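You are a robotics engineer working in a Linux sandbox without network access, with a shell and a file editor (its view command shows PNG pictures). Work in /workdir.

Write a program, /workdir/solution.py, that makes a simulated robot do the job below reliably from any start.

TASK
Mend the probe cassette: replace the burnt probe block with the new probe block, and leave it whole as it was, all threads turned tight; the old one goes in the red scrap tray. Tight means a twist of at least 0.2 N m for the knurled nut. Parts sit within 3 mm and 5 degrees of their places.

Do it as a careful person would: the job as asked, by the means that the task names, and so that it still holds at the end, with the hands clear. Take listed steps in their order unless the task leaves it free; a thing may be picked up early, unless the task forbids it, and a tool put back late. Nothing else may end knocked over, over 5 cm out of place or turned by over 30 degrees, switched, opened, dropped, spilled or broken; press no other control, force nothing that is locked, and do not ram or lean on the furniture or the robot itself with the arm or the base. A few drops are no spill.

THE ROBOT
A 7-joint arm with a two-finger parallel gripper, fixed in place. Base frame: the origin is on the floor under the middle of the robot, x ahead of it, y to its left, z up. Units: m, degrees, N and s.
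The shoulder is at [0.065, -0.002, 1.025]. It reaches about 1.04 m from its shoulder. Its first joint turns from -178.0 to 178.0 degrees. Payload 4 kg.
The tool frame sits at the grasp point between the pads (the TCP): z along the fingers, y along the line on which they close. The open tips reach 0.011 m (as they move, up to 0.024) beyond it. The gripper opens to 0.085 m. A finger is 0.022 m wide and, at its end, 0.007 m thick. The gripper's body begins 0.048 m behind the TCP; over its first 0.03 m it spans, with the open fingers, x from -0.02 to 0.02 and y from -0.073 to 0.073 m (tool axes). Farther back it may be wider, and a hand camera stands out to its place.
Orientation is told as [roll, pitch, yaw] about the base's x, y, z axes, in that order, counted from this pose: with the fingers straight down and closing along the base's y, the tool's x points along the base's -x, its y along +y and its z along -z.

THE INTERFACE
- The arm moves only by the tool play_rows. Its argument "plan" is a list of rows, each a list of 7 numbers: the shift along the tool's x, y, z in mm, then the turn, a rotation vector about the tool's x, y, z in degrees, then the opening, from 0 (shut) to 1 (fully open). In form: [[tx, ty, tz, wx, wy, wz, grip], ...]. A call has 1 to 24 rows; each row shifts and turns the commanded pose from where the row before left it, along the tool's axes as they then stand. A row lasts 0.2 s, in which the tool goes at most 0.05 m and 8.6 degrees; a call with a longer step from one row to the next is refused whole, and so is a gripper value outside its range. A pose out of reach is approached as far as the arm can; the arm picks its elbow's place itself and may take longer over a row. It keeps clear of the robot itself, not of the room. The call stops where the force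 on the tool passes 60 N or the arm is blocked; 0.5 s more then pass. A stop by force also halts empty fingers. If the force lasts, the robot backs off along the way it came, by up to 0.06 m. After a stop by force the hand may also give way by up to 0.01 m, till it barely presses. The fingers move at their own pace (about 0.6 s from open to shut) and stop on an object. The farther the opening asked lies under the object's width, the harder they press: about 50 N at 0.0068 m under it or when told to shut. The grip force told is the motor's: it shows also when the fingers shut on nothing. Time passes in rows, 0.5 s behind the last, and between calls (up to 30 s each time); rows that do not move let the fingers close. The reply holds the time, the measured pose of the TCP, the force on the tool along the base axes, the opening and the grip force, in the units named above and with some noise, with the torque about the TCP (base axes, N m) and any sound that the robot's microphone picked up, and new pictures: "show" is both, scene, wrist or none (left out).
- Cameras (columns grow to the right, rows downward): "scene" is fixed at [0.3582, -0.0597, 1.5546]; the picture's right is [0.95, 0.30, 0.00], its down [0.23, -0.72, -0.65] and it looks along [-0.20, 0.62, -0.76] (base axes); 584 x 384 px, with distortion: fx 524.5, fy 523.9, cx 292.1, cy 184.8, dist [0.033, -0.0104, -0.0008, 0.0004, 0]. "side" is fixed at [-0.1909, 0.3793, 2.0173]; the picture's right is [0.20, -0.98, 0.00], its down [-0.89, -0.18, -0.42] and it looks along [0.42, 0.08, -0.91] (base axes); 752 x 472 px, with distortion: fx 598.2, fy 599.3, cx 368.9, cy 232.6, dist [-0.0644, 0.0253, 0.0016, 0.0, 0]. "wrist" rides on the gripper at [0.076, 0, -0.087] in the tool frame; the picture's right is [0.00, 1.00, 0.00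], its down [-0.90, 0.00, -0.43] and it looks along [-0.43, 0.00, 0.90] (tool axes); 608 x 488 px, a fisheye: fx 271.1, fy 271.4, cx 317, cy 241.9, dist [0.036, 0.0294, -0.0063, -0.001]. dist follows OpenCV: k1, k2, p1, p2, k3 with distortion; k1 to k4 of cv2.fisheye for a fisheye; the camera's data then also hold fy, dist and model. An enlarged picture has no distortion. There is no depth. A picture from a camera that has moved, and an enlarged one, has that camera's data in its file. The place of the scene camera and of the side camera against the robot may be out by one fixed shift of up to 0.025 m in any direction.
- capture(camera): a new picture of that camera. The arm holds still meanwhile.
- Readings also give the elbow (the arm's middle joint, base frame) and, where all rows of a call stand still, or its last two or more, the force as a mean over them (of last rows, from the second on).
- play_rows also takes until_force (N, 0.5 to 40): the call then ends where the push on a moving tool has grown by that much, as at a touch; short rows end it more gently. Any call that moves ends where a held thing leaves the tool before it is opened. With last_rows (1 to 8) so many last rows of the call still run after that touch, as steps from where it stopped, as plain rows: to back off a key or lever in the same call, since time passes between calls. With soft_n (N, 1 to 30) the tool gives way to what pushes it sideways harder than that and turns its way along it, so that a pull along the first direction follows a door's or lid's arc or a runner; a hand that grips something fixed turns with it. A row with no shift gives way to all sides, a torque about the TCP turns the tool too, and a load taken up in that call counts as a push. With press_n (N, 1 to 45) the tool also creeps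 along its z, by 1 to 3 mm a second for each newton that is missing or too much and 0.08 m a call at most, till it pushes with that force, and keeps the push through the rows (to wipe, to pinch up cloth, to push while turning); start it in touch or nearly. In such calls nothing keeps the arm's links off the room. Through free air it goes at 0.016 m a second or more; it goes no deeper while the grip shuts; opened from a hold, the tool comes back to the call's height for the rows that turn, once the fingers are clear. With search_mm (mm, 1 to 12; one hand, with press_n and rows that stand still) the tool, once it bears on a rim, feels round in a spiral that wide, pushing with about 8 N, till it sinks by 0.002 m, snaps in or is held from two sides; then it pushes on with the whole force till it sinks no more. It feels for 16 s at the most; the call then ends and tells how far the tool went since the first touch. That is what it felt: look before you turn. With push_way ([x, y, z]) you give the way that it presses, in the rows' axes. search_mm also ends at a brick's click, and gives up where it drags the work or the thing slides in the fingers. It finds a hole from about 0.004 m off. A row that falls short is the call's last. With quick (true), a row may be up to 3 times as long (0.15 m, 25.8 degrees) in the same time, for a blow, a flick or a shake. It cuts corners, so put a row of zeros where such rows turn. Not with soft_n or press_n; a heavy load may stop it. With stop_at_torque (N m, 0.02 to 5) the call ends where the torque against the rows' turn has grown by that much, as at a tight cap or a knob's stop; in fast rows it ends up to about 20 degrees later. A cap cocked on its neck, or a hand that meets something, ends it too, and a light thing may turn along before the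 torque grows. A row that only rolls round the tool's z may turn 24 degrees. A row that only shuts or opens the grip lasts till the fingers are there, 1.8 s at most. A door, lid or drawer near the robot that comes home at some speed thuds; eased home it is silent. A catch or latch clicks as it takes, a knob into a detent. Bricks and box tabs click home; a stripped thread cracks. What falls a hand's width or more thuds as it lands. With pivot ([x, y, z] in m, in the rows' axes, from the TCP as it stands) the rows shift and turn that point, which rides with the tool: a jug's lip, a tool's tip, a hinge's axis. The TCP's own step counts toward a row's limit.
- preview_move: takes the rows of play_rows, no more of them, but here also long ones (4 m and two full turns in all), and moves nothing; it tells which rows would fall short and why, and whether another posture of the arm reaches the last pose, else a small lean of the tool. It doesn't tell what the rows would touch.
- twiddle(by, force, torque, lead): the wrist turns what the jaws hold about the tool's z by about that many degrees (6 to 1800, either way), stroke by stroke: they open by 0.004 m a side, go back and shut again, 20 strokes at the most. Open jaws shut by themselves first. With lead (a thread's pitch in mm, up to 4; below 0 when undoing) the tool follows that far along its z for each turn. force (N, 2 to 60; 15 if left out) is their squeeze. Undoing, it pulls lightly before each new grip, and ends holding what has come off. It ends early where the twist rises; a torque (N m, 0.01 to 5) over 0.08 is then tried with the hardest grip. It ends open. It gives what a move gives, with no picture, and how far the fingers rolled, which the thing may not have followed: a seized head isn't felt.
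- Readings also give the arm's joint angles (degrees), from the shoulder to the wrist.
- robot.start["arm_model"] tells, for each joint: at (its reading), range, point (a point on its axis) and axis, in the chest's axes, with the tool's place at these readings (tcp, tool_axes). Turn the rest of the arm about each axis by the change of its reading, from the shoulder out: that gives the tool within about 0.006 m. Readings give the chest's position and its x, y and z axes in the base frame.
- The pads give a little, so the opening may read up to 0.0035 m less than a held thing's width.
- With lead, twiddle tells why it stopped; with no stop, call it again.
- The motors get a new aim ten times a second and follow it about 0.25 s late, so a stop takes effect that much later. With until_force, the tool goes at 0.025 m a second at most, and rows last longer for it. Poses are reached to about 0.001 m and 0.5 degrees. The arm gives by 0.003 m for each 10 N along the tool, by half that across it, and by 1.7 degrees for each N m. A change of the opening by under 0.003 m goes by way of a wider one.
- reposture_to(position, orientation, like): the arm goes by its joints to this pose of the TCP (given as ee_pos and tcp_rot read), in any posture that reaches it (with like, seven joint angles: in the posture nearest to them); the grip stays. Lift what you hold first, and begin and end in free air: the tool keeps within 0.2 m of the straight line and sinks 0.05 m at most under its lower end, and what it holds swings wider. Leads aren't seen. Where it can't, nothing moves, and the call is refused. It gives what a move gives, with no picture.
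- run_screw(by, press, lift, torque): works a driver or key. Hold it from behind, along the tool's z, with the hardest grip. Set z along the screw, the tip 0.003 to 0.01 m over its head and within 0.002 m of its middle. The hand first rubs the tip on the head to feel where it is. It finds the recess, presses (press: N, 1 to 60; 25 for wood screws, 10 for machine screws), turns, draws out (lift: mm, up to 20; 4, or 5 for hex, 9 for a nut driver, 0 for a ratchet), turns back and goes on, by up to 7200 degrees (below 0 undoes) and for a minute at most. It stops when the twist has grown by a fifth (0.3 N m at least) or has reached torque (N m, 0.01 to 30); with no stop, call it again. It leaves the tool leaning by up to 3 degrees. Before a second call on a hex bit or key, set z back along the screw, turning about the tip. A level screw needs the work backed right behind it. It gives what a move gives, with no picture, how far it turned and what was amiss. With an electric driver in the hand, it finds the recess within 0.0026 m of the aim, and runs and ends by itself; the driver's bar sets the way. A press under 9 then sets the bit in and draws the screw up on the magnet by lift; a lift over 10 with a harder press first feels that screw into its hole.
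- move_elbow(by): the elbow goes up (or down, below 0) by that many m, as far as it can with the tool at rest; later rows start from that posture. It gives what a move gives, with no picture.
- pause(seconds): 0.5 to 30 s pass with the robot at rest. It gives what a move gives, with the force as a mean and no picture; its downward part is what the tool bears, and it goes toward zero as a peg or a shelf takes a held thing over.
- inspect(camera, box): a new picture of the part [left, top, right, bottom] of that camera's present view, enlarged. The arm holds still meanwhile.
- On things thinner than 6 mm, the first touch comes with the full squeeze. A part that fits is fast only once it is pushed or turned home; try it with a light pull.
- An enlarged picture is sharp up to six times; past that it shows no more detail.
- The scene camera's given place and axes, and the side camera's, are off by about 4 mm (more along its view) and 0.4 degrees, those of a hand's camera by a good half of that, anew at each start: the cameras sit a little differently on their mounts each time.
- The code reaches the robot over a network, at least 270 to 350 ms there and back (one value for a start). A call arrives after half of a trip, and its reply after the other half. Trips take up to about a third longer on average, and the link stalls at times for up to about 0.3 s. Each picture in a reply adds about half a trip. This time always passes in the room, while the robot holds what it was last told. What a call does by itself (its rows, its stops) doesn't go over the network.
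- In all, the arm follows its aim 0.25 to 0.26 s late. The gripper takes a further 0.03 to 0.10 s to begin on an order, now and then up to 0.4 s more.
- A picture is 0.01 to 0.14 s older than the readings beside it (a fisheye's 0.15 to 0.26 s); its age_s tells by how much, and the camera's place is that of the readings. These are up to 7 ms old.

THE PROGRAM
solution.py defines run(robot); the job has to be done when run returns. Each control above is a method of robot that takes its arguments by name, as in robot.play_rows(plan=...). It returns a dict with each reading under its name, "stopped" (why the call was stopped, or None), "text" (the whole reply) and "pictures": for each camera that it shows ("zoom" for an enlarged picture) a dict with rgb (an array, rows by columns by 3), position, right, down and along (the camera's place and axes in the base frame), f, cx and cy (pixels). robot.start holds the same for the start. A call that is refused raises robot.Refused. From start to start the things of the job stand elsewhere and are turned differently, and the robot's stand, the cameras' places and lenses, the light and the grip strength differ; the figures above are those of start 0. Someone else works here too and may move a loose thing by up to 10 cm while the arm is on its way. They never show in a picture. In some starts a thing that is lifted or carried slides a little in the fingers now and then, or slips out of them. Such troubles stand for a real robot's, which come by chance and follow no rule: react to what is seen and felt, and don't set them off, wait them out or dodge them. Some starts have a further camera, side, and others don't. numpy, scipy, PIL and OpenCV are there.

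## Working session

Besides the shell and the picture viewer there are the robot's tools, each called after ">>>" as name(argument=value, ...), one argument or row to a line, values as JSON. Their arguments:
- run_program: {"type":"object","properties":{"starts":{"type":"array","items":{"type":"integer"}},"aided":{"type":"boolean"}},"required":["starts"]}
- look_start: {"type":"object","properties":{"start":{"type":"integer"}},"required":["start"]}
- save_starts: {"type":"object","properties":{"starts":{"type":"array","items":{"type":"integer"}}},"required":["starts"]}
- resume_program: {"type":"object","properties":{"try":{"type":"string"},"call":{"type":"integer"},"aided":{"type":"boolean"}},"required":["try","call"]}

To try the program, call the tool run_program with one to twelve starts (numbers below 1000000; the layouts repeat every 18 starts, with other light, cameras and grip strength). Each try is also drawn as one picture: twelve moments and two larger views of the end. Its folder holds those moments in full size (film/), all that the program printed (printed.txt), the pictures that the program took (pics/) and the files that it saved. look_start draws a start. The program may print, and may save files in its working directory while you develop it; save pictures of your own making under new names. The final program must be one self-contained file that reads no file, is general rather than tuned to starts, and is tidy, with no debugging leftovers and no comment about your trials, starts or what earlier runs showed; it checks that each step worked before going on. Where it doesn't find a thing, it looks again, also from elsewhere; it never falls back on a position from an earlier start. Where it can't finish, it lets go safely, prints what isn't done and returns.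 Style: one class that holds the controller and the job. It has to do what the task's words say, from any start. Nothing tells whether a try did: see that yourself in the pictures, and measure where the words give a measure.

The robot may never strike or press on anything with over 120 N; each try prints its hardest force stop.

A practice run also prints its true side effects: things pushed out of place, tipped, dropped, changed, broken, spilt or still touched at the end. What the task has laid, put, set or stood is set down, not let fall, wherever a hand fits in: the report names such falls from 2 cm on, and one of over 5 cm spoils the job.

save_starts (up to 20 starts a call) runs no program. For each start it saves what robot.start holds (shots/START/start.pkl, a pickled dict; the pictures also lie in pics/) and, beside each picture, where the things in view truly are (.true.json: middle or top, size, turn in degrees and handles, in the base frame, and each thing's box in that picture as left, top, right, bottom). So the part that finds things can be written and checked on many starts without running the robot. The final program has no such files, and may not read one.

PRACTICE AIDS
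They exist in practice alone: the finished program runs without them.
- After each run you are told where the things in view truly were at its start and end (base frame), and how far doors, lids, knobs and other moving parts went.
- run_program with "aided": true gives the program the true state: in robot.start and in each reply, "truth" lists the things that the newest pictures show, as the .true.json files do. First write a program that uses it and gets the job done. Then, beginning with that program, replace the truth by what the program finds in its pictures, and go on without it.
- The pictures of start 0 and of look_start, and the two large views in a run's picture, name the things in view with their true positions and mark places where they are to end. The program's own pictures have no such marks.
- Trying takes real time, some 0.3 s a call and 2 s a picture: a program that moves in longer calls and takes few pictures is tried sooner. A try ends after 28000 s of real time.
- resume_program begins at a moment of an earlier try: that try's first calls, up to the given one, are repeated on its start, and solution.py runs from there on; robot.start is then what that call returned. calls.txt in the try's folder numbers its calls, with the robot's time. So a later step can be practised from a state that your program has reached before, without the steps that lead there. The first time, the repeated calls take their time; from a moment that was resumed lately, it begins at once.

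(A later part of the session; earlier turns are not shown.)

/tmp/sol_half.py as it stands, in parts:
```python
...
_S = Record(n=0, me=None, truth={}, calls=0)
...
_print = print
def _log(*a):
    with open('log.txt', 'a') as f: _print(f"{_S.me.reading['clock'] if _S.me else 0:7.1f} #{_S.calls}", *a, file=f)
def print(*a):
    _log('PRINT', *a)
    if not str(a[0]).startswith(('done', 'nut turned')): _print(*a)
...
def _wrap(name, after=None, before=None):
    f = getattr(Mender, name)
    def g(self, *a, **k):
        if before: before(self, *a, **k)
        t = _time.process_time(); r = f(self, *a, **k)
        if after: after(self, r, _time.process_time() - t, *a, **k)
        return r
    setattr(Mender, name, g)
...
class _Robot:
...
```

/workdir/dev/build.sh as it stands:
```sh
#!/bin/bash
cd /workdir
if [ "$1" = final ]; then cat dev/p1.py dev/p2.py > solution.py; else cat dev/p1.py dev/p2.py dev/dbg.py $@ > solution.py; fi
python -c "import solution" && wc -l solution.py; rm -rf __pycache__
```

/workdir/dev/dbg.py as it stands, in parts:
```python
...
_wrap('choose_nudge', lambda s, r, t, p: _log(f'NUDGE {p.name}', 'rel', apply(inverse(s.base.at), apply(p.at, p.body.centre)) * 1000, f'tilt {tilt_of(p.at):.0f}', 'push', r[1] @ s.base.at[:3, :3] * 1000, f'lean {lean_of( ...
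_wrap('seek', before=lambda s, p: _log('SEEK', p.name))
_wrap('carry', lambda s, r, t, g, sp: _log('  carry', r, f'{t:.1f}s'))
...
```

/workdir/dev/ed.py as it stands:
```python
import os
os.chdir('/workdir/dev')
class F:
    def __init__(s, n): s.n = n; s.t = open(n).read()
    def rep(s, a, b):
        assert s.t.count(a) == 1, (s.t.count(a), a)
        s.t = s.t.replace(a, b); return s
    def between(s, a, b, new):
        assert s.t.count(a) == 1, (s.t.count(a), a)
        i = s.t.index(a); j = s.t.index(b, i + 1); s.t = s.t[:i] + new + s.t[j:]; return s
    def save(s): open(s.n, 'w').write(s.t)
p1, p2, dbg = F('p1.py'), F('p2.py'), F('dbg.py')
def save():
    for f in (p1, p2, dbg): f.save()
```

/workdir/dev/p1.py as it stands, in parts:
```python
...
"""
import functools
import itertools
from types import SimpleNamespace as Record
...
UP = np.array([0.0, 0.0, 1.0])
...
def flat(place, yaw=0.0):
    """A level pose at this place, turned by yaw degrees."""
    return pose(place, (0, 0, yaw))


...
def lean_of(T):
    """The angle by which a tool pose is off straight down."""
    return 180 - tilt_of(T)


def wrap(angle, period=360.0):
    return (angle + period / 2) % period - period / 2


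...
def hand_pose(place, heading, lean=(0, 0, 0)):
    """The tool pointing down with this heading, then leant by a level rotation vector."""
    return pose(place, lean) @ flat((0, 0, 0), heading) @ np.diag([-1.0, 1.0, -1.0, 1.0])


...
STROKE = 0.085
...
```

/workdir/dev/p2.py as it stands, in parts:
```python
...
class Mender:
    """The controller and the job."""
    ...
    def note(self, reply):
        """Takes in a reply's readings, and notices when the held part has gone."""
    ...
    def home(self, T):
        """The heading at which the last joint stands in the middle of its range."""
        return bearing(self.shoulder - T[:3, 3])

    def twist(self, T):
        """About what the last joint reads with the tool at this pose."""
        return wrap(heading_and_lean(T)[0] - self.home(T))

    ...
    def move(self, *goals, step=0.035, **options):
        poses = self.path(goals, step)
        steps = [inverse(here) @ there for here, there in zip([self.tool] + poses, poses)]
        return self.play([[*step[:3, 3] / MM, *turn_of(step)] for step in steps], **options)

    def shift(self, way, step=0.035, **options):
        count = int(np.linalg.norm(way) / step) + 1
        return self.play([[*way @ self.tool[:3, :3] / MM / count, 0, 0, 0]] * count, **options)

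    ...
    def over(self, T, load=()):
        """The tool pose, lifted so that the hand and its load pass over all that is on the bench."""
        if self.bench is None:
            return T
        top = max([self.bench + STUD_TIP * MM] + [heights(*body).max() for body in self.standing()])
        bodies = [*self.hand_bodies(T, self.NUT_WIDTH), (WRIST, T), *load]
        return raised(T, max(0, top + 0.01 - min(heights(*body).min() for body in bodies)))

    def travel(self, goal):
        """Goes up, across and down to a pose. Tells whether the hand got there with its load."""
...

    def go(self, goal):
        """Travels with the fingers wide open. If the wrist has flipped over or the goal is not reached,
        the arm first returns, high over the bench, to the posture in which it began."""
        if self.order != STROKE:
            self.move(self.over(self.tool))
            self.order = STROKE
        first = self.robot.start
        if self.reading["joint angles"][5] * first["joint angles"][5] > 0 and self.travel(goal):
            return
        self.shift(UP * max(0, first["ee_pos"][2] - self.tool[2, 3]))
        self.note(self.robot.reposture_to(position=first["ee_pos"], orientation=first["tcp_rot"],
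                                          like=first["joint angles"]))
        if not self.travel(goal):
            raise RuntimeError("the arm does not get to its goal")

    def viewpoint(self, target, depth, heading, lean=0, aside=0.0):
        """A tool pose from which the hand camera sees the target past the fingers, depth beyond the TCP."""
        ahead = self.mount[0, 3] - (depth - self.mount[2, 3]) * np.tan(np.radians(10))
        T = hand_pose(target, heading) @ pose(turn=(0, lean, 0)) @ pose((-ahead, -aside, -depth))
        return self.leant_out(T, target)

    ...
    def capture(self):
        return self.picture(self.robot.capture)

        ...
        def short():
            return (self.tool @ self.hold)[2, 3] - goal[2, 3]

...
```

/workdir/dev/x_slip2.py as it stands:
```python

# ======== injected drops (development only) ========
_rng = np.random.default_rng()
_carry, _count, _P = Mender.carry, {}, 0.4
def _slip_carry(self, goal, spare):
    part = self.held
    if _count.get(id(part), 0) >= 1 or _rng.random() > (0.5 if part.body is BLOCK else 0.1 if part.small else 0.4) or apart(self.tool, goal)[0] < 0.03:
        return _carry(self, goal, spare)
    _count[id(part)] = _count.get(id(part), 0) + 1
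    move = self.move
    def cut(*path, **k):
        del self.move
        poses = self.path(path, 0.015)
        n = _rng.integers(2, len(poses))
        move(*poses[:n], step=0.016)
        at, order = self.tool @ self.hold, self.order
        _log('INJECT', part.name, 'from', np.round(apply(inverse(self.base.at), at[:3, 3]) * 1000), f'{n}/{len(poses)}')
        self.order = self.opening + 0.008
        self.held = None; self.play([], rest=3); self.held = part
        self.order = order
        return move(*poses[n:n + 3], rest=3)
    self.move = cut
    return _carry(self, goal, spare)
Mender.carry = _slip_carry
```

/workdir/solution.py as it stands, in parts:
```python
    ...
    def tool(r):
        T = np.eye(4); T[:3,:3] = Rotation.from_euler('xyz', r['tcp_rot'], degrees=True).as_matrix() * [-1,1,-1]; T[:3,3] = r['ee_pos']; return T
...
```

```bash
cd /workdir/dev; python - <<'E'
from ed import *
p2.between('''    def go(self, goal):
''','''    def viewpoint(''','''    def flipped(self):
        return self.reading["joint angles"][5] * self.robot.start["joint angles"][5] < 0

    def unwind(self):
        """Brings the arm, high over the bench, into a posture like that in which it began."""
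        first = self.robot.start
        self.shift(UP * max(0, first["ee_pos"][2] - self.tool[2, 3]))
        for turn, share in itertools.product((0, -30, 30, -60, 60, -90, 90), (1, 0.7, 0.4, 0.1)):
            place = self.tool[:3, 3] + (first["ee_pos"] - self.tool[:3, 3]) * share
            with contextlib.suppress(self.robot.Refused):
                self.note(self.robot.reposture_to(position=place.tolist(), like=[*first["joint angles"][:-1], turn],
                                                  orientation=[0, 0, wrap(self.home(flat(place)) + turn)]))
            if not self.flipped() and lean_of(self.tool) < 5 and abs(self.twist(self.tool) - turn) < 5:
                return

    def go(self, goal):
        """Travels with the fingers wide open, unwinding the arm if its wrist has flipped or it falls short."""
        if self.order != STROKE:
            self.move(self.over(self.tool))
            self.order = STROKE
        if self.flipped() or not self.travel(goal):
            self.unwind()
            if not self.travel(goal):
                raise RuntimeError("the arm does not get to its goal")

''')
p2.rep('''            with contextlib.suppress(self.robot.Refused):
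                self.note(self.robot.reposture_to(position=place.tolist(), like=[*first["joint angles"][:-1], turn],
                                                  orientation=[0, 0, wrap(self.home(flat(place)) + turn)]))
            if not self.flipped() and lean_of(self.tool) < 5 and abs(self.twist(self.tool) - turn) < 5:
                return
''','''            with contextlib.suppress(self.robot.Refused):
                self.note(self.robot.reposture_to(position=place.tolist(), like=[*first["joint angles"][:-1], turn],
                                                  orientation=[0, 0, wrap(self.home(flat(place)) + turn)]))
                if not self.flipped():
                    return
''')
p1.rep('import functools\n','import contextlib\nimport functools\n')
dbg.rep("_wrap('seek', before","_wrap('unwind', lambda s, r, t: _log('UNWIND', s.reading['joint angles']), lambda s: _log('UNWIND from', s.reading['joint angles']))\n_wrap('seek', before")
save()
E
cd ..; awk 'length>120' dev/p1.py dev/p2.py
cat > dev/x_unwind.py <<'E'

def run(robot):
    robot = _Robot(robot)
    robot.start = {**robot.start, 'pictures': robot.capture(camera='wrist')['pictures']}
    m = Mender(robot)
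    robot.start = {**robot.start, 'ee_pos': [0.0037, 0.3764, 1.0668], 'joint angles': [98.3, 9.9, 0.0, 91.6, 0.0, 78.4, 81.7]}
    m.go(hand_pose((0.15, 0.6, 0.98), -100))
    _print(m.reading['joint angles'], m.reading['ee_pos'], _S.calls)
E
dev/build.sh dev/x_unwind.py
```

```text
1673 solution.py
```

>>> resume_program(
  try="025_start15",
  call=171,
)

```text
start 15: the program ran to its end; ended at 400 s after 4 calls; force stops 0; side effects: none; picture: runs/037_start15/film.png
truly, at the start (base frame, m): probe block middle [0.313, 0.59, 0.775], turned -45.0 degrees; probe block middle [0.363, 0.539, 0.775], turned -45.0 degrees; new probe block middle [0.234, 0.559, 0.761], turned 180.0 degrees; retainer plate middle [0.338, 0.564, 0.782], turned -45.0 degrees; guide plate middle [0.338, 0.564, 0.793], turned -45.0 degrees; knurled nut middle [0.286, 0.617, 0.799], turned -45.0 degrees; knurled nut middle [0.39, 0.512, 0.799], turned -45.0 degrees; burnt probe block middle [0.338, 0.564, 0.775], turned -45.0 degrees; red scrap tray top [0.55, 0.479, 0.744], turned -45.0 degrees
truly, at the end (base frame, m): probe block middle [0.313, 0.59, 0.775], turned -45.0 degrees; probe block middle [0.363, 0.539, 0.775], turned -45.0 degrees; new probe block middle [0.234, 0.559, 0.761], turned 180.0 degrees; retainer plate middle [0.338, 0.564, 0.782], turned -45.0 degrees; guide plate middle [0.338, 0.564, 0.793], turned -45.0 degrees; knurled nut middle [0.1, 0.678, 0.753], turned 131.0 degrees; knurled nut middle [0.442, 0.412, 0.749], turned 73.0 degrees; burnt probe block middle [0.338, 0.564, 0.775], turned -45.0 degrees; red scrap tray top [0.55, 0.479, 0.744], turned -45.0 degrees; thumb nut middle [0.055, 0.977, 0.753], turned -45.0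 degrees
[84.4, 45.0, 7.8, 51.3, -5.7, 84.2, 1.8] [0.1506, 0.6026, 0.9789] 4
```

```bash
cd /workdir; dev/build.sh dev/x_slip2.py
```

```text
1689 solution.py
```

>>> run_program(
  starts=[15,16,17,0,2,5,12,13],
  aided=true,
)

```text
start 15: the program ran to its end; ended at 329 s after 168 calls; force stops 0; side effects: probe nut on the floor; picture: runs/038_start15/film.png
truly, at the start (base frame, m): probe block middle [0.313, 0.59, 0.775], turned -45.0 degrees; probe block middle [0.363, 0.539, 0.775], turned -45.0 degrees; new probe block middle [0.234, 0.559, 0.761], turned 180.0 degrees; retainer plate middle [0.338, 0.564, 0.782], turned -45.0 degrees; guide plate middle [0.338, 0.564, 0.793], turned -45.0 degrees; knurled nut middle [0.286, 0.617, 0.799], turned -45.0 degrees; knurled nut middle [0.39, 0.512, 0.799], turned -45.0 degrees; burnt probe block middle [0.338, 0.564, 0.775], turned -45.0 degrees; red scrap tray top [0.55, 0.479, 0.744], turned -45.0 degrees
truly, at the end (base frame, m): probe block middle [0.313, 0.59, 0.775], turned -45.0 degrees; probe block middle [0.363, 0.539, 0.775], turned -45.0 degrees; new probe block middle [0.234, 0.559, 0.761], turned 180.0 degrees; retainer plate middle [0.338, 0.564, 0.782], turned -45.0 degrees; guide plate middle [0.338, 0.564, 0.793], turned -45.0 degrees; knurled nut middle [0.286, 0.617, 0.799], turned -45.0 degrees; knurled nut middle [-2.352, -3.572, 0.013], turned -127.0 degrees; burnt probe block middle [0.338, 0.564, 0.775], turned -45.0 degrees; red scrap tray top [0.55, 0.479, 0.744], turned -45.0 degrees; scrap tray middle [0.55, 0.479, 0.752], turned -45.0 degrees; leaflet middle [0.573, 0.812, 0.873], turned -41.0 degrees
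the knurled nut slipped out of the fingers
Stopped: the knurled nut can be neither gripped nor pushed as it lies. Not done: take the first nut off; take the second nut off; take the guide plate off; take the retainer plate off; tell the burnt block; put the burnt block in the tray; seat the new block; put the retainer plate back; put the guide plate back; tighten the first nut; tighten the second nut; check the whole.

start 16: the program ran to its end; ended at 1261 s after 616 calls; force stops 0; side effects: none; picture: runs/038_start16/film.png
truly, at the start (base frame, m): probe block middle [0.313, 0.59, 0.775], turned -45.0 degrees; probe block middle [0.363, 0.539, 0.775], turned -45.0 degrees; new probe block middle [0.211, 0.762, 0.761], turned -50.0 degrees; retainer plate middle [0.338, 0.564, 0.782], turned -45.0 degrees; guide plate middle [0.338, 0.564, 0.793], turned -45.0 degrees; knurled nut middle [0.286, 0.617, 0.799], turned -45.0 degrees; knurled nut middle [0.39, 0.512, 0.799], turned -45.0 degrees; burnt probe block middle [0.338, 0.564, 0.775], turned -45.0 degrees; red scrap tray top [0.55, 0.479, 0.744], turned -45.0 degrees; scrap tray middle [0.55, 0.479, 0.752], turned -45.0 degrees
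truly, at the end (base frame, m): probe block middle [0.313, 0.59, 0.775], turned -45.0 degrees; probe block middle [0.364, 0.539, 0.775], turned -45.0 degrees; new probe block middle [0.338, 0.565, 0.775], turned -44.0 degrees; retainer plate middle [0.338, 0.565, 0.782], turned -45.0 degrees; guide plate middle [0.338, 0.565, 0.793], turned -45.0 degrees; knurled nut middle [0.286, 0.617, 0.799], turned 85.0 degrees; knurled nut middle [0.39, 0.512, 0.799], turned 150.0 degrees; burnt probe block middle [0.552, 0.48, 0.765], turned -134.0 degrees; red scrap tray top [0.55, 0.479, 0.744], turned -45.0 degrees; scrap tray middle [0.55, 0.479, 0.752], turned -45.0 degrees; leaflet middle [0.536, 0.774, 0.873], turned -46.0 degrees; power relay middle [0.78, 0.235, 0.757], turned -55.0 degrees; power relay middle [0.829, 0.285, 0.757], turned -50.0 degrees; relay kit tray middle [0.865, 0.257, 0.746], turned -45.0 degrees; relay guard middle [0.916, 0.308, 0.76], turned -43.0 degrees
the guide plate slipped out of the fingers
the retainer plate slipped out of the fingers

start 17: the program ran to its end; ended at 1095 s after 515 calls; force stops 0; side effects: none; picture: runs/038_start17/film.png
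truly, at the start (base frame, m): probe block middle [0.277, 0.625, 0.775], turned -45.0 degrees; probe block middle [0.328, 0.574, 0.775], turned -45.0 degrees; new probe block middle [0.073, 0.544, 0.761], turned 106.0 degrees; retainer plate middle [0.303, 0.6, 0.782], turned -45.0 degrees; guide plate middle [0.303, 0.6, 0.793], turned -45.0 degrees; knurled nut middle [0.25, 0.652, 0.799], turned -45.0 degrees; knurled nut middle [0.355, 0.547, 0.799], turned -45.0 degrees; burnt probe block middle [0.303, 0.6, 0.775], turned -45.0 degrees; red scrap tray top [0.515, 0.515, 0.744], turned -45.0 degrees; scrap tray middle [0.515, 0.515, 0.752], turned -45.0 degrees
truly, at the end (base frame, m): probe block middle [0.277, 0.625, 0.775], turned -45.0 degrees; probe block middle [0.328, 0.574, 0.775], turned -45.0 degrees; new probe block middle [0.303, 0.599, 0.775], turned 135.0 degrees; retainer plate middle [0.303, 0.6, 0.782], turned -45.0 degrees; guide plate middle [0.303, 0.6, 0.793], turned -45.0 degrees; knurled nut middle [0.25, 0.652, 0.799], turned 51.0 degrees; knurled nut middle [0.355, 0.547, 0.799], turned 175.0 degrees; burnt probe block middle [0.515, 0.515, 0.765], turned -135.0 degrees; red scrap tray top [0.515, 0.515, 0.744], turned -45.0 degrees; scrap tray middle [0.515, 0.515, 0.752], turned -45.0 degrees; leaflet middle [0.513, 0.812, 0.873], turned -52.0 degrees; power relay middle [0.745, 0.271, 0.757], turned -55.0 degrees; power relay middle [0.794, 0.32, 0.757], turned -50.0 degrees; relay kit tray middle [0.829, 0.292, 0.746], turned -45.0 degrees; relay guard middle [0.88, 0.343, 0.76], turned -43.0 degrees

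start 0: the program ran to its end; ended at 1374 s after 696 calls; force stops 0; side effects: none; picture: runs/038_start0/film.png
truly, at the start (base frame, m): probe block middle [0.206, 0.554, 0.775], turned -45.0 degrees; probe block middle [0.257, 0.503, 0.775], turned -45.0 degrees; new probe block middle [0.105, 0.618, 0.761], turned 115.0 degrees; retainer plate middle [0.232, 0.529, 0.782], turned -45.0 degrees; guide plate middle [0.232, 0.529, 0.793], turned -45.0 degrees; knurled nut middle [0.18, 0.581, 0.799], turned -45.0 degrees; knurled nut middle [0.284, 0.477, 0.799], turned -45.0 degrees; burnt probe block middle [0.232, 0.529, 0.775], turned -45.0 degrees; red scrap tray top [0.444, 0.444, 0.744], turned -45.0 degrees
truly, at the end (base frame, m): probe block middle [0.206, 0.555, 0.775], turned -45.0 degrees; probe block middle [0.257, 0.504, 0.775], turned -45.0 degrees; new probe block middle [0.232, 0.529, 0.775], turned 135.0 degrees; retainer plate middle [0.231, 0.529, 0.782], turned -45.0 degrees; guide plate middle [0.232, 0.529, 0.793], turned -45.0 degrees; knurled nut middle [0.18, 0.581, 0.799], turned 26.0 degrees; knurled nut middle [0.284, 0.477, 0.799], turned 145.0 degrees; burnt probe block middle [0.447, 0.446, 0.765], turned -135.0 degrees; red scrap tray top [0.445, 0.445, 0.744], turned -45.0 degrees; scrap tray middle [0.445, 0.445, 0.752], turned -45.0 degrees; leaflet middle [0.467, 0.757, 0.873], turned -30.0 degrees; power relay middle [0.674, 0.2, 0.757], turned -55.0 degrees; power relay middle [0.723, 0.25, 0.757], turned -50.0 degrees; relay kit tray middle [0.759, 0.221, 0.746], turned -45.0 degrees; relay guard middle [0.81, 0.272, 0.76], turned -43.0 degrees
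the guide plate slipped out of the fingers
the retainer plate slipped out of the fingers
the burnt probe block slipped out of the fingers
the knurled nut slipped out of the fingers

start 2: the program ran to its end; ended at 1147 s after 552 calls; force stops 0; side effects: none; picture: runs/038_start2/film.png
truly, at the start (base frame, m): probe block middle [0.277, 0.625, 0.775], turned -45.0 degrees; probe block middle [0.328, 0.574, 0.775], turned -45.0 degrees; new probe block middle [0.129, 0.638, 0.761], turned -113.0 degrees; retainer plate middle [0.303, 0.6, 0.782], turned -45.0 degrees; guide plate middle [0.303, 0.6, 0.793], turned -45.0 degrees; knurled nut middle [0.25, 0.652, 0.799], turned -45.0 degrees; knurled nut middle [0.355, 0.547, 0.799], turned -45.0 degrees; burnt probe block middle [0.303, 0.6, 0.775], turned -45.0 degrees; red scrap tray top [0.515, 0.515, 0.744], turned -45.0 degrees
truly, at the end (base frame, m): probe block middle [0.277, 0.625, 0.775], turned -45.0 degrees; probe block middle [0.328, 0.574, 0.775], turned -45.0 degrees; new probe block middle [0.302, 0.6, 0.775], turned -45.0 degrees; retainer plate middle [0.302, 0.6, 0.782], turned -45.0 degrees; guide plate middle [0.303, 0.599, 0.793], turned -45.0 degrees; knurled nut middle [0.25, 0.652, 0.799], turned 175.0 degrees; knurled nut middle [0.355, 0.547, 0.799], turned 177.0 degrees; burnt probe block middle [0.518, 0.52, 0.765], turned -127.0 degrees; red scrap tray top [0.515, 0.515, 0.744], turned -45.0 degrees; scrap tray middle [0.515, 0.515, 0.752], turned -45.0 degrees; leaflet middle [0.501, 0.789, 0.873], turned -45.0 degrees; power relay middle [0.745, 0.271, 0.757], turned -55.0 degrees; power relay middle [0.794, 0.32, 0.757], turned -50.0 degrees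; relay kit tray middle [0.829, 0.292, 0.746], turned -45.0 degrees; relay guard middle [0.88, 0.343, 0.76], turned -43.0 degrees
the retainer plate slipped out of the fingers
the burnt probe block slipped out of the fingers
the guide plate slipped out of the fingers

start 5: the program ran to its end; ended at 1347 s after 671 calls; force stops 0; side effects: none; picture: runs/038_start5/film.png
truly, at the start (base frame, m): probe block middle [0.206, 0.554, 0.775], turned -45.0 degrees; probe block middle [0.257, 0.503, 0.775], turned -45.0 degrees; new probe block middle [0.243, 0.72, 0.761], turned -170.0 degrees; retainer plate middle [0.232, 0.529, 0.782], turned -45.0 degrees; guide plate middle [0.232, 0.529, 0.793], turned -45.0 degrees; knurled nut middle [0.18, 0.581, 0.799], turned -45.0 degrees; knurled nut middle [0.284, 0.477, 0.799], turned -45.0 degrees; burnt probe block middle [0.232, 0.529, 0.775], turned -45.0 degrees; red scrap tray top [0.444, 0.444, 0.744], turned -45.0 degrees
truly, at the end (base frame, m): probe block middle [0.206, 0.554, 0.775], turned -45.0 degrees; probe block middle [0.257, 0.503, 0.775], turned -45.0 degrees; new probe block middle [0.232, 0.529, 0.775], turned 135.0 degrees; retainer plate middle [0.231, 0.53, 0.782], turned -45.0 degrees; guide plate middle [0.232, 0.529, 0.793], turned -45.0 degrees; knurled nut middle [0.18, 0.581, 0.799], turned 25.0 degrees; knurled nut middle [0.284, 0.477, 0.799], turned 56.0 degrees; burnt probe block middle [0.446, 0.447, 0.765], turned -135.0 degrees; red scrap tray top [0.444, 0.444, 0.744], turned -45.0 degrees; scrap tray middle [0.444, 0.444, 0.752], turned -45.0 degrees; leaflet middle [0.438, 0.728, 0.873], turned -45.0 degrees; power relay middle [0.674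, 0.2, 0.757], turned -55.0 degrees; power relay middle [0.723, 0.25, 0.757], turned -50.0 degrees; relay kit tray middle [0.759, 0.221, 0.746], turned -45.0 degrees; relay guard middle [0.81, 0.272, 0.76], turned -43.0 degrees
the guide plate slipped out of the fingers
the retainer plate slipped out of the fingers
the new probe block slipped out of the fingers

start 12: the program ran to its end; ended at 1188 s after 575 calls; force stops 0; side effects: none; picture: runs/038_start12/film.png
truly, at the start (base frame, m): probe block middle [0.419, 0.554, 0.775], turned -45.0 degrees; probe block middle [0.47, 0.503, 0.775], turned -45.0 degrees; new probe block middle [0.26, 0.614, 0.761], turned -36.0 degrees; retainer plate middle [0.444, 0.529, 0.782], turned -45.0 degrees; guide plate middle [0.444, 0.529, 0.793], turned -45.0 degrees; knurled nut middle [0.392, 0.581, 0.799], turned -45.0 degrees; knurled nut middle [0.496, 0.477, 0.799], turned -45.0 degrees; burnt probe block middle [0.444, 0.529, 0.775], turned -45.0 degrees; red scrap tray top [0.656, 0.444, 0.744], turned -45.0 degrees
truly, at the end (base frame, m): probe block middle [0.419, 0.554, 0.775], turned -45.0 degrees; probe block middle [0.47, 0.504, 0.775], turned -45.0 degrees; new probe block middle [0.444, 0.529, 0.775], turned -45.0 degrees; retainer plate middle [0.445, 0.529, 0.782], turned -45.0 degrees; guide plate middle [0.444, 0.528, 0.793], turned -45.0 degrees; knurled nut middle [0.392, 0.581, 0.799], turned 178.0 degrees; knurled nut middle [0.496, 0.477, 0.799], turned 27.0 degrees; burnt probe block middle [0.656, 0.445, 0.765], turned -135.0 degrees; red scrap tray top [0.656, 0.444, 0.744], turned -45.0 degrees; scrap tray middle [0.656, 0.444, 0.752], turned -45.0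 degrees; leaflet middle [0.634, 0.719, 0.873], turned -47.0 degrees; power relay middle [0.886, 0.2, 0.757], turned -55.0 degrees; power relay middle [0.936, 0.25, 0.757], turned -50.0 degrees; relay kit tray middle [0.971, 0.221, 0.746], turned -45.0 degrees; relay guard middle [1.022, 0.272, 0.76], turned -43.0 degrees
the guide plate slipped out of the fingers
the burnt probe block slipped out of the fingers

start 13: the program ran to its end; ended at 1323 s after 697 calls; force stops 0; side effects: none; picture: runs/038_start13/film.png
truly, at the start (base frame, m): probe block middle [0.488, 0.246, 0.775], turned -90.0 degrees; probe block middle [0.488, 0.174, 0.775], turned -90.0 degrees; new probe block middle [0.41, 0.466, 0.761], turned 13.0 degrees; retainer plate middle [0.488, 0.21, 0.782], turned -90.0 degrees; guide plate middle [0.488, 0.21, 0.793], turned -90.0 degrees; knurled nut middle [0.488, 0.284, 0.799], turned -90.0 degrees; knurled nut middle [0.488, 0.136, 0.799], turned -90.0 degrees; burnt probe block middle [0.488, 0.21, 0.775], turned -90.0 degrees; red scrap tray top [0.578, 0.0, 0.744], turned -90.0 degrees; scrap tray middle [0.578, 0.0, 0.752], turned -90.0 degrees
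truly, at the end (base frame, m): probe block middle [0.488, 0.246, 0.775], turned -90.0 degrees; probe block middle [0.488, 0.174, 0.775], turned -90.0 degrees; new probe block middle [0.488, 0.21, 0.775], turned 89.0 degrees; retainer plate middle [0.487, 0.211, 0.782], turned 90.0 degrees; guide plate middle [0.488, 0.21, 0.793], turned -90.0 degrees; knurled nut middle [0.488, 0.284, 0.799], turned 97.0 degrees; knurled nut middle [0.488, 0.136, 0.799], turned -21.0 degrees; burnt probe block middle [0.579, 0.0, 0.765], turned -90.0 degrees; red scrap tray top [0.578, 0.0, 0.744], turned -90.0 degrees; scrap tray middle [0.578, 0.0, 0.752], turned -90.0 degrees; leaflet middle [0.822, 0.21, 0.873], turned -98.0 degrees; power relay middle [0.568, -0.335, 0.757], turned -100.0 degrees; power relay middle [0.638, -0.335, 0.757], turned -95.0 degrees; relay kit tray middle [0.643, -0.38, 0.746], turned -90.0 degrees; relay guard middle [0.715, -0.38, 0.76], turned -88.0 degrees
the knurled nut slipped out of the fingers
the guide plate slipped out of the fingers
the burnt probe block slipped out of the fingers
the retainer plate slipped out of the fingers
the guide plate slipped out of the fingers
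```

```bash
cd /workdir; n=$(grep -n -E "INJECT|slipped" runs/038_start15/log.txt | head -1 | cut -d: -f1); tail -n +$((n-5)) runs/038_start15/log.txt | cut -c1-250 | head -70
```

```text
  193.3 #88    play 8 {'until_force': 6} tcp [389.9 513.2 838.5] F [-0.6, 0.0, -1.0] Tz 0.01 w 0.0252 39.5  
  193.3 #88   pick True width 0.0252 39.5
  194.7 #90   see ov13 knurled nut ok s 0.94 c 0.99 n 52 0.4s [390.6 513.1 810.1] yaw 29.6 tilt 0.7 centre [390.51 513.12 819.11] TRUE [390. 513. 819.] -165.0 0
  194.7 #90   load 0.8481675392670157 tcp-in-part [-0.    0.   27.37] z [  0.   -0.  -57.3] y [28.65 49.62  0.  ] centre [389.8  513.17 819.93]
  194.7 #90 GOAL knurled nut aside [442.0 412.3 739.8] yaw -90.0 tilt 0.0 rel [-180.99   34.1 ] lean 0 twist 12 strain 0.0 0.0s
  197.2 #91 INJECT knurled nut from [-88.   4.  70.] 3/21
  200.8 #93 PRINT the knurled nut slipped out of the fingers
  200.8 #93    SOUND ['heard: thud, thud, thud, thud']
  200.8 #93   carry False 0.0s
  200.8 #93 SEEK knurled nut
  207.5 #98   see ov14 knurled nut ok s 0.83 c 0.26 n 888 2.3s [402.8 514.1 809.9] yaw 134.3 tilt 91.8 centre [409.18 507.74 809.57] TRUE [286. 617. 799.] -45.0 0
  207.5 #98      kept [401.9 512.7 813.7] yaw 45.0 tilt 90.0 centre [408.29 506.36 813.74]
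  214.0 #101   see ov15 knurled nut NO s 0.72 c 0.00 n 11 0.2s [402.0 504.4 821.5] yaw 44.0 tilt 88.9 centre [408.22 497.91 821.68] TRUE [286. 617. 799.] -45.0 0
  218.4 #104   see ov16 knurled nut ok s 0.77 c 0.25 n 11 0.1s [407.3 514.3 815.7] yaw 44.9 tilt 91.9 centre [413.65 507.91 815.42] TRUE [286. 617. 799.] -45.0 0
  218.4 #104      kept [407.3 514.3 815.7] yaw 44.9 tilt 91.9 centre [413.65 507.91 815.42]
  218.4 #105 GRIP knurled nut -> aside: w 25 open 41 cost 1.50 lean 32 twist -99 strain 3.9 0.2s
  224.6 #109   see ov17 knurled nut NO s 0.21 c 0.87 n 11 0.1s [407.1 512.6 814.1] yaw 42.1 tilt 91.6 centre [413.16 505.95 813.85] TRUE [286. 617. 799.] -45.0 0
  224.6 #109   pick False width 0.0854 0.0
  224.6 #109 SEEK knurled nut
  231.8 #113   see ov18 knurled nut ok s 0.80 c 0.00 n 888 2.4s [393.9 484.2 769.6] yaw -38.8 tilt 93.1 centre [387.5  490.54 769.11] TRUE [286. 617. 799.] -45.0 0
  231.8 #113      kept [393.9 484.2 769.6] yaw -135.0 tilt 93.1 centre [387.5  490.54 769.11]
  238.7 #116   see ov19 knurled nut NO s 0.47 c 0.03 n 11 0.1s [394.6 484.9 781.0] yaw -135.2 tilt 96.2 centre [388.34 491.32 779.99] TRUE [286. 617. 799.] -45.0 0
  243.1 #119   see ov20 knurled nut NO s 0.72 c 0.10 n 11 0.1s [398.8 490.0 768.1] yaw -145.8 tilt 88.3 centre [393.69 497.47 768.38] TRUE [286. 617. 799.] -45.0 0
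  247.5 #123   see ov21 knurled nut ok s 1.00 c 0.00 n 888 2.5s [383.3 498.6 764.5] yaw -31.6 tilt 76.8 centre [389.48 492.36 766.53] TRUE [286. 617. 799.] -45.0 0
  247.5 #123      kept [383.3 498.6 764.5] yaw 45.6 tilt 76.8 centre [389.48 492.36 766.53]
  256.0 #126   see ov22 knurled nut ok s 0.97 c 0.01 n 11 0.1s [384.8 496.8 765.6] yaw 45.5 tilt 84.6 centre [391.21 490.54 766.5 ] TRUE [286. 617. 799.] -45.0 0
  256.0 #126      kept [383.7 497.1 766.7] yaw 42.5 tilt 90.0 centre [389.76 490.5  766.66]
  256.0 #127 GRIP knurled nut -> aside: w 25 open 41 cost 2.10 lean 30 twist -102 strain 3.7 0.1s
  263.2 #131   see ov23 knurled nut NO s 0.17 c 0.00 n 11 0.1s [379.5 511.3 767.5] yaw 46.2 tilt 93.0 centre [385.98 505.11 767.03] TRUE [286. 617. 799.] -45.0 0
  263.2 #131   pick False width 0.0854 0.1
  263.2 #131 SEEK knurled nut
  270.5 #135   see ov24 knurled nut ok s 1.00 c 0.00 n 888 2.4s [397.1 487.0 770.5] yaw -37.0 tilt 93.6 centre [390.73 493.29 769.91] TRUE [286. 617. 799.] -45.0 0
  270.5 #135      kept [397.1 487.0 770.5] yaw -134.7 tilt 93.6 centre [390.73 493.29 769.91]
  277.3 #138   see ov25 knurled nut ok s 0.83 c 0.01 n 11 0.1s [411.1 488.3 769.3] yaw -133.6 tilt 95.2 centre [404.63 494.48 768.51] TRUE [286. 617. 799.] -45.0 0
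  277.3 #138      kept [409.6 487.5 768.5] yaw -134.8 tilt 90.0 centre [403.23 493.87 768.53]
  277.3 #139 GRIP knurled nut -> aside: w 25 open 41 cost 2.40 lean 30 twist -99 strain 3.7 0.7s
  284.9 #143   see ov26 knurled nut NO s 0.34 c 0.00 n 11 0.1s [400.7 500.1 770.7] yaw -139.6 tilt 95.0 centre [394.87 506.91 769.91] TRUE [286. 617. 799.] -45.0 0
  284.9 #143   pick False width 0.0854 0.1
  284.9 #143 SEEK knurled nut
  292.2 #147   see ov27 knurled nut ok s 0.94 c 0.00 n 888 2.3s [391.5 503.1 783.1] yaw -7.2 tilt 89.5 centre [397.85 496.72 783.21] TRUE [286. 617. 799.] -45.0 0
  292.2 #147      kept [391.8 503.4 782.6] yaw 45.2 tilt 90.0 centre [398.14 497.11 782.56]
  298.9 #150   see ov28 knurled nut ok s 0.99 c 0.01 n 11 0.1s [393.6 504.5 777.5] yaw 45.2 tilt 86.7 centre [399.96 498.19 778.02] TRUE [286. 617. 799.] -45.0 0
  298.9 #150      kept [395.3 507.1 776.9] yaw 45.1 tilt 90.0 centre [401.7  500.73 776.93]
  298.9 #151 GRIP knurled nut -> aside: w 25 open 41 cost 2.60 lean 50 twist 81 strain 5.5 0.1s
  306.1 #155   see ov29 knurled nut NO s 0.50 c 0.00 n 11 0.1s [401.0 502.9 779.3] yaw 41.9 tilt 90.7 centre [407.02 496.22 779.22] TRUE [286. 617. 799.] -45.0 0
  306.1 #155   pick False width 0.0854 0.1
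  306.1 #155 SEEK knurled nut
  313.1 #159   see ov30 knurled nut ok s 0.97 c 0.00 n 888 2.6s [399.8 489.9 773.4] yaw -50.1 tilt 94.1 centre [393.44 496.27 772.77] TRUE [286. 617. 799.] -45.0 0
  313.1 #159      kept [399.8 489.9 773.4] yaw -135.1 tilt 94.1 centre [393.44 496.27 772.77]
  320.0 #162   see ov31 knurled nut NO s 0.58 c 0.00 n 11 0.1s [398.4 489.8 790.0] yaw -135.2 tilt 95.2 centre [392.03 496.15 789.2 ] TRUE [286. 617. 799.] -45.0 0
  324.5 #165   see ov32 knurled nut ok s 0.97 c 0.03 n 11 0.1s [411.5 502.3 772.6] yaw -132.1 tilt 95.9 centre [404.88 508.32 771.66] TRUE [286. 617. 799.] -45.0 0
  324.5 #165      kept [411.7 503.3 771.5] yaw -131.3 tilt 90.0 centre [404.98 509.21 771.52]
  324.5 #166 NO GRIP knurled nut
  324.5 #166 PRINT Stopped: the knurled nut can be neither gripped nor pushed as it lies. Not done: take the first nut off; take the second nut off; take the guide plate off; take the retainer plate off; tell the burnt block; put the burnt block in t
  329.0 #168 END real 354
```

View /workdir/runs/038_start15/film.png

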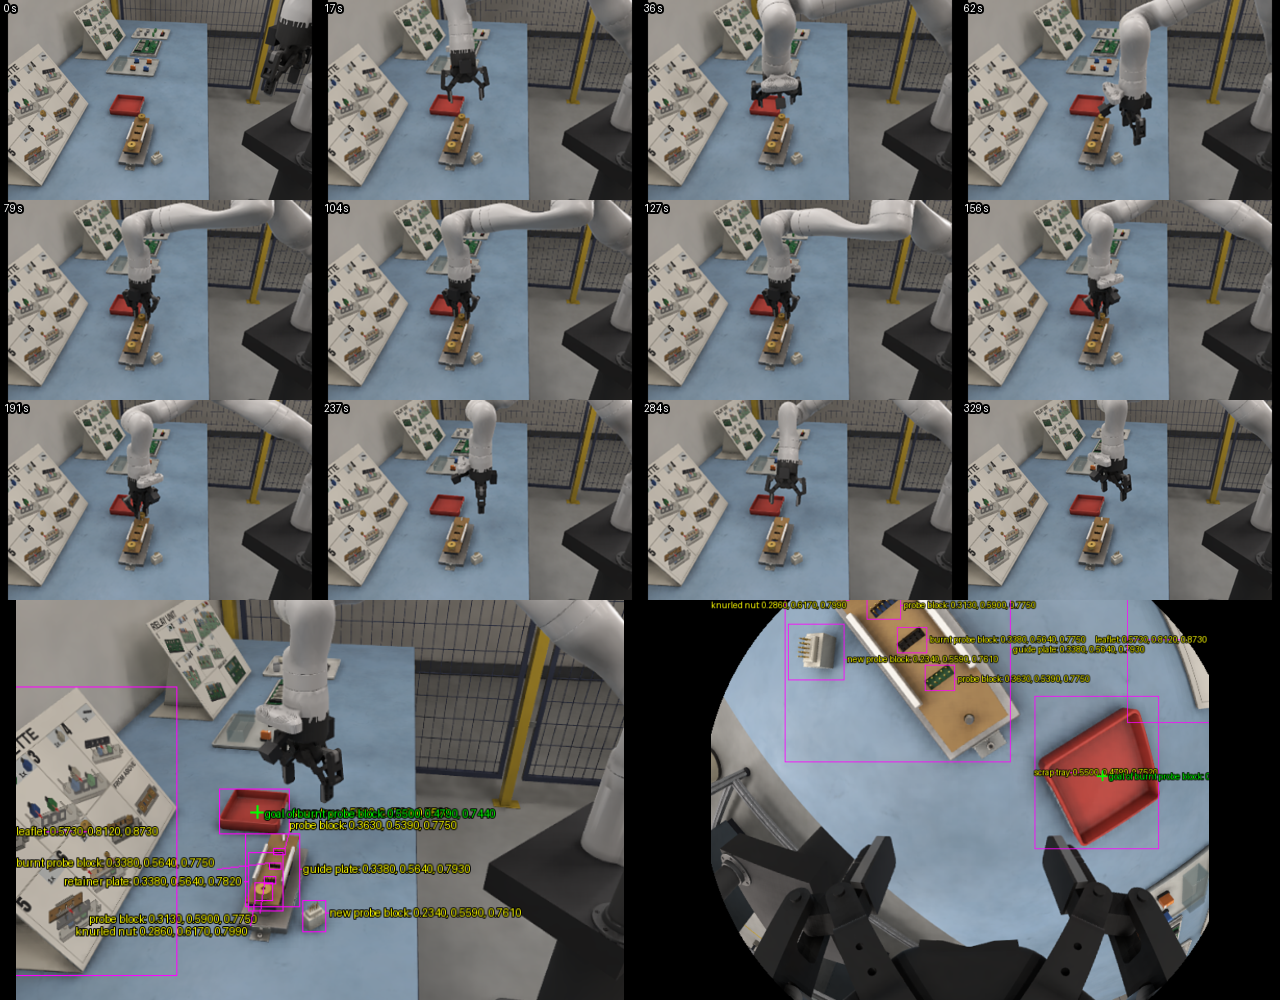

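```bash
cd /workdir; python - <<'E'
import re,glob,collections,numpy as np
d=collections.defaultdict(list)
for f in glob.glob('runs/01[5-9]_*/log.txt')+glob.glob('runs/0[23]*_*/log.txt'):
    for l in open(f):
        m=re.search(r'see ov(\d+) (.*?) ok s ([\d.]+) c ([\d.]+) n (\d+).*?tilt ([\d.]+) centre \[(.*?)\]( TRUE \[(.*?)\])?',l)
        if m:
            c=np.array(m[7].split(),float); err=np.linalg.norm(c-np.array(m[9].split(),float)) if m[9] else -1
            d[m[2]].append((float(m[4]),float(m[3]),int(m[5]),float(m[6]),round(err),f.split('/')[1],m[1]))
for k,v in d.items():
    v.sort(); c=np.array([x[0] for x in v])
    print(k,len(v),np.percentile(c,[0.5,2,5,25,50]).round(2))
    print('   ',[x for x in v if x[0]<0.45 and x[5]!='038_start15'][:14])
E
```

```text
scrap tray 334 [0.96 0.96 0.96 0.96 0.98]
    []
new probe block 702 [0.61 0.71 0.75 0.81 0.86]
    []
knurled nut 1587 [0.   0.74 0.85 0.92 0.97]
    [(0.0, 0.81, 888, 91.2, 296, '018_start15', '46'), (0.0, 0.83, 11, 94.4, 297, '018_start15', '33'), (0.0, 0.83, 11, 95.1, 298, '018_start15', '48'), (0.0, 0.85, 888, 91.1, 294, '018_start15', '31'), (0.0, 0.91, 888, 90.8, 296, '018_start15', '18'), (0.0, 0.91, 888, 93.9, 297, '018_start15', '35'), (0.0, 0.92, 888, 110.9, 317, '018_start15', '70'), (0.0, 0.93, 888, 93.2, 297, '018_start15', '50'), (0.0, 0.94, 888, 114.5, 323, '018_start15', '66'), (0.0, 0.97, 888, 72.8, 288, '018_start15', '62'), (0.0, 0.97, 888, 76.8, 284, '018_start15', '39'), (0.0, 0.99, 888, 72.3, 286, '018_start15', '57'), (0.0, 0.99, 888, 76.8, 285, '018_start15', '54'), (0.01, 0.99, 888, 72.1, 288, '018_start15', '42')]
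guide plate 887 [0.73 0.75 0.77 0.8  0.82]
    []
retainer plate 933 [0.58 0.73 0.79 0.9  0.93]
    [(0.44, 0.74, 11, 77.4, 133, '038_start13', '57')]
burnt probe block 624 [0.49 0.54 0.58 0.65 0.68]
    []
```

```bash
cd /workdir; python - <<'E'
import re,glob,collections,numpy as np
for f in sorted(glob.glob('runs/01[5-9]_*/log.txt')+glob.glob('runs/0[23]*_*/log.txt')):
    for l in open(f):
        m=re.search(r'see ov(\d+) (.*?) ok s ([\d.]+) c ([\d.]+) n (\d+).*?tilt ([\d.]+) centre \[(.*?)\]( TRUE \[(.*?)\])?',l)
        if m and float(m[4])<0.55 and 'start15' not in f and not (m[2].startswith('burnt') and float(m[4])>0.48):
            c=np.array(m[7].split(),float); err=np.linalg.norm(c-np.array(m[9].split(),float)) if m[9] else -1
            print(f.split('/')[1],m[1],m[2],'s',m[3],'c',m[4],'n',m[5],'tilt',m[6],'err',round(err))
E
grep -E "INJECT|slipped|SOUND|Stopped" runs/018_start15/log.txt | cut -c1-200; grep -E "INJECT.*nut" runs/0*/log.txt | cut -c1-120 | head -40; cat runs/018_start15/printed.txt | head -5 | cut -c1-200
```

```text
018_start12 54 retainer plate s 0.99 c 0.53 n 11 tilt 0.5 err -1
024_start13 86 burnt probe block s 0.93 c 0.47 n 52 tilt 0.8 err 1
025_start14 45 burnt probe block s 0.91 c 0.48 n 52 tilt 0.3 err 1
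025_start6 69 new probe block s 0.79 c 0.49 n 52 tilt 89.6 err 0
025_start6 70 new probe block s 0.78 c 0.53 n 52 tilt 89.7 err 1
025_start7 38 retainer plate s 0.99 c 0.51 n 11 tilt 0.5 err 1
038_start13 40 burnt probe block s 0.92 c 0.46 n 52 tilt 0.6 err 1
038_start13 56 retainer plate s 0.90 c 0.50 n 519 tilt 71.4 err 127
038_start13 57 retainer plate s 0.74 c 0.44 n 11 tilt 77.4 err 133
  340.0 #143 INJECT knurled nut from [85. 18. 67.] 4/24
  343.8 #145 PRINT the knurled nut slipped out of the fingers
  348.4 #147    SOUND ['heard: thud, thud, thud']
  709.8 #354 PRINT Stopped: the knurled nut is not to be found. Not done: take the second nut off; take the guide plate off; take the retainer plate off; tell the burnt block; put the burnt block in t
runs/017_start14/log.txt:  182.2 #80 INJECT knurled nut from [-91.  37.  53.] 7/20
runs/017_start15/log.txt:  182.1 #81 INJECT knurled nut from [-166.   31.   15.] 18/21
runs/017_start17/log.txt:  179.7 #77 INJECT knurled nut from [-162.   27.   15.] 17/21
runs/017_start17/log.txt:  369.6 #156 INJECT knurled nut from [78. 77. 17.] 13/19
runs/017_start2/log.txt:  201.9 #80 INJECT knurled nut from [-182.   34.   14.] 20/21
runs/017_start2/log.txt:  942.2 #467 INJECT knurled nut from [73.  7. 69.] 15/17
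runs/017_start6/log.txt:  189.7 #85 INJECT knurled nut from [-122.   15.   16.] 11/21
runs/017_start7/log.txt:  326.8 #133 INJECT knurled nut from [147.  90.  15.] 20/21
runs/017_start9/log.txt:  344.3 #133 INJECT knurled nut from [40. 47. 59.] 9/24
runs/018_start0/log.txt:  324.7 #127 INJECT knurled nut from [82. 24. 62.] 5/19
runs/018_start0/log.txt:  971.9 #531 INJECT knurled nut from [-114.   13.   49.] 12/20
runs/018_start15/log.txt:  340.0 #143 INJECT knurled nut from [85. 18. 67.] 4/24
runs/018_start4/log.txt:  331.9 #139 INJECT knurled nut from [118.  21.  15.] 11/20
runs/018_start4/log.txt:  896.7 #480 INJECT knurled nut from [-114.   12.   54.] 13/20
runs/018_start7/log.txt:  195.1 #86 INJECT knurled nut from [-137.   19.   14.] 14/23
runs/019_start14/log.txt:  186.7 #76 INJECT knurled nut from [-106.   83.   14.] 16/20
runs/019_start9/log.txt:  194.4 #79 INJECT knurled nut from [-114.   19.   30.] 9/20
runs/024_start0/log.txt:  326.3 #132 INJECT knurled nut from [88. 38. 57.] 6/19
runs/024_start1/log.txt:  311.8 #124 INJECT knurled nut from [108.  32.  49.] 7/20
runs/024_start12/log.txt:  340.2 #129 INJECT knurled nut from [90. 45. 52.] 7/19
runs/024_start13/log.txt:  186.8 #83 INJECT knurled nut from [-109.    9.   41.] 7/21
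runs/024_start13/log.txt:  456.1 #220 INJECT knurled nut from [117.   3.  31.] 9/22
runs/024_start4/log.txt:  186.6 #79 INJECT knurled nut from [-119.   16.   13.] 10/23
runs/024_start9/log.txt:  188.1 #78 INJECT knurled nut from [-110.   18.   52.] 7/21
runs/025_start10/log.txt:  182.5 #80 INJECT knurled nut from [-182.   36.   15.] 19/21
runs/025_start10/log.txt:  310.4 #128 INJECT knurled nut from [117.  28.  17.] 10/20
runs/025_start11/log.txt:  183.6 #84 INJECT knurled nut from [-138.   24.   14.] 13/22
runs/025_start15/log.txt:  338.9 #141 INJECT knurled nut from [97. 35. 57.] 6/23
runs/025_start8/log.txt:  324.5 #131 INJECT knurled nut from [74. 21. 70.] 3/18
runs/038_start0/log.txt:  757.7 #391 INJECT knurled nut from [-104.    9.   61.] 14/20
runs/038_start15/log.txt:  197.2 #91 INJECT knurled nut from [-88.   4.  70.] 3/21
the knurled nut slipped out of the fingers
Stopped: the knurled nut is not to be found. Not done: take the second nut off; take the guide plate off; take the retainer plate off; tell the burnt block; put the burnt block in the tray; seat the n
```

```bash
cd /workdir; grep -B14 -A10 "see ov57 " runs/038_start13/log.txt | cut -c1-200
```

```text
  668.5 #343    play 5 {'until_force': 4} tcp [608.4 218.8 763.3] F [-0.6, 0.5, 0.6] Tz -0.03 w 0.0601 0.0  
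  671.1 #346   see ov54 retainer plate ok s 0.97 c 0.93 n 52 0.5s [608.3 218.4 740.1] yaw 89.8 tilt 0.3 centre [608.33 218.38 744.06] TRUE [609. 219. 744.] -90.0 0
  671.1 #346   load 0.9593810444874274 tcp-in-part [ 0.23 -0.14 23.37] z [ -0.    0.  -57.3] y [  0.  -57.3  -0. ] centre [608.32 218.37 744.03]
  675.6 #347    play 12 {'until_force': 12} tcp [607.9 218.2 796.8] F [-0.6, 1.1, -0.8] Tz -0.04 w 0.0441 36.1  
  675.6 #347   pick True width 0.0441 36.1
  677.0 #349   see ov55 retainer plate ok s 0.97 c 0.86 n 52 0.8s [607.7 217.9 773.2] yaw 89.8 tilt 0.2 centre [607.72 217.88 777.2 ] TRUE [608. 218. 777.] -90.0 0
  677.0 #349   load 0.9690522243713733 tcp-in-part [ 0.23 -0.14 23.41] z [ -0.    0.  -57.3] y [  0.  -57.3  -0. ] centre [607.72 217.87 777.19]
  677.0 #349 GOAL retainer plate in its place [487.6 210.4 778.0] yaw 90.0 tilt 0.0 rel [0. 0.] lean 0 twist 63 strain 0.3 0.0s
  682.3 #350 INJECT retainer plate from [  0. -39.  63.] 14/20
  686.3 #352 PRINT the retainer plate slipped out of the fingers
  686.3 #352   carry False 0.0s
  686.3 #352 SEEK retainer plate
  691.7 #357   see ov56 retainer plate ok s 0.90 c 0.50 n 519 3.1s [455.6 222.3 774.5] yaw -85.2 tilt 71.4 centre [451.82 222.33 775.75] TRUE [574. 210. 744.] -92.0 180
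  691.7 #357      kept [455.6 222.3 774.5] yaw -85.2 tilt 71.4 centre [451.82 222.33 775.75]
  699.1 #360   see ov57 retainer plate ok s 0.74 c 0.44 n 11 0.6s [449.4 204.0 778.1] yaw -89.7 tilt 77.4 centre [445.54 204.08 778.98] TRUE [574. 210. 744.] -92.0 180
  699.1 #360      kept [449.4 204.0 778.1] yaw -89.7 tilt 77.4 centre [445.54 204.08 778.98]
  699.1 #362   see ov58 guide plate ok s 0.99 c 0.77 n 11 0.8s [408.4 220.0 740.0] yaw 88.5 tilt 0.7 centre [408.28 220.02 746.97] TRUE [408. 220. 747.] -91.0 0
  699.1 #362      kept [408.3 220.1 740.0] yaw 88.6 tilt 0.0 centre [408.3  220.05 747.03]
  699.1 #362 NO GRIP retainer plate
  699.1 #362 NUDGE retainer plate rel [-6.38 42.02 38.95] tilt 77 push [-51.98  29.97  -0.  ] lean 0 3.9s
  713.4 #366    play 5 {'until_force': 4} tcp [444.9 203.5 827.9] F [-0.2, 0.2, 0.5] Tz -0.04 w 0.0001 28.6  
  722.5 #371    play 21 {'until_force': 5} tcp [415.1 150.8 827.9] F [0.5, 0.3, 0.0] Tz 0.04 w 0.0001 28.1  
  723.5 #372 SEEK retainer plate
  728.5 #377   see ov59 retainer plate ok s 0.66 c 0.68 n 519 3.6s [573.6 174.2 738.4] yaw -92.1 tilt 0.1 centre [573.62 174.25 742.4 ] TRUE [574. 210. 744.] -92.0 180
  728.5 #377      kept [573.1 174.1 740.0] yaw -92.1 tilt 0.0 centre [573.13 174.09 744.03]
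```

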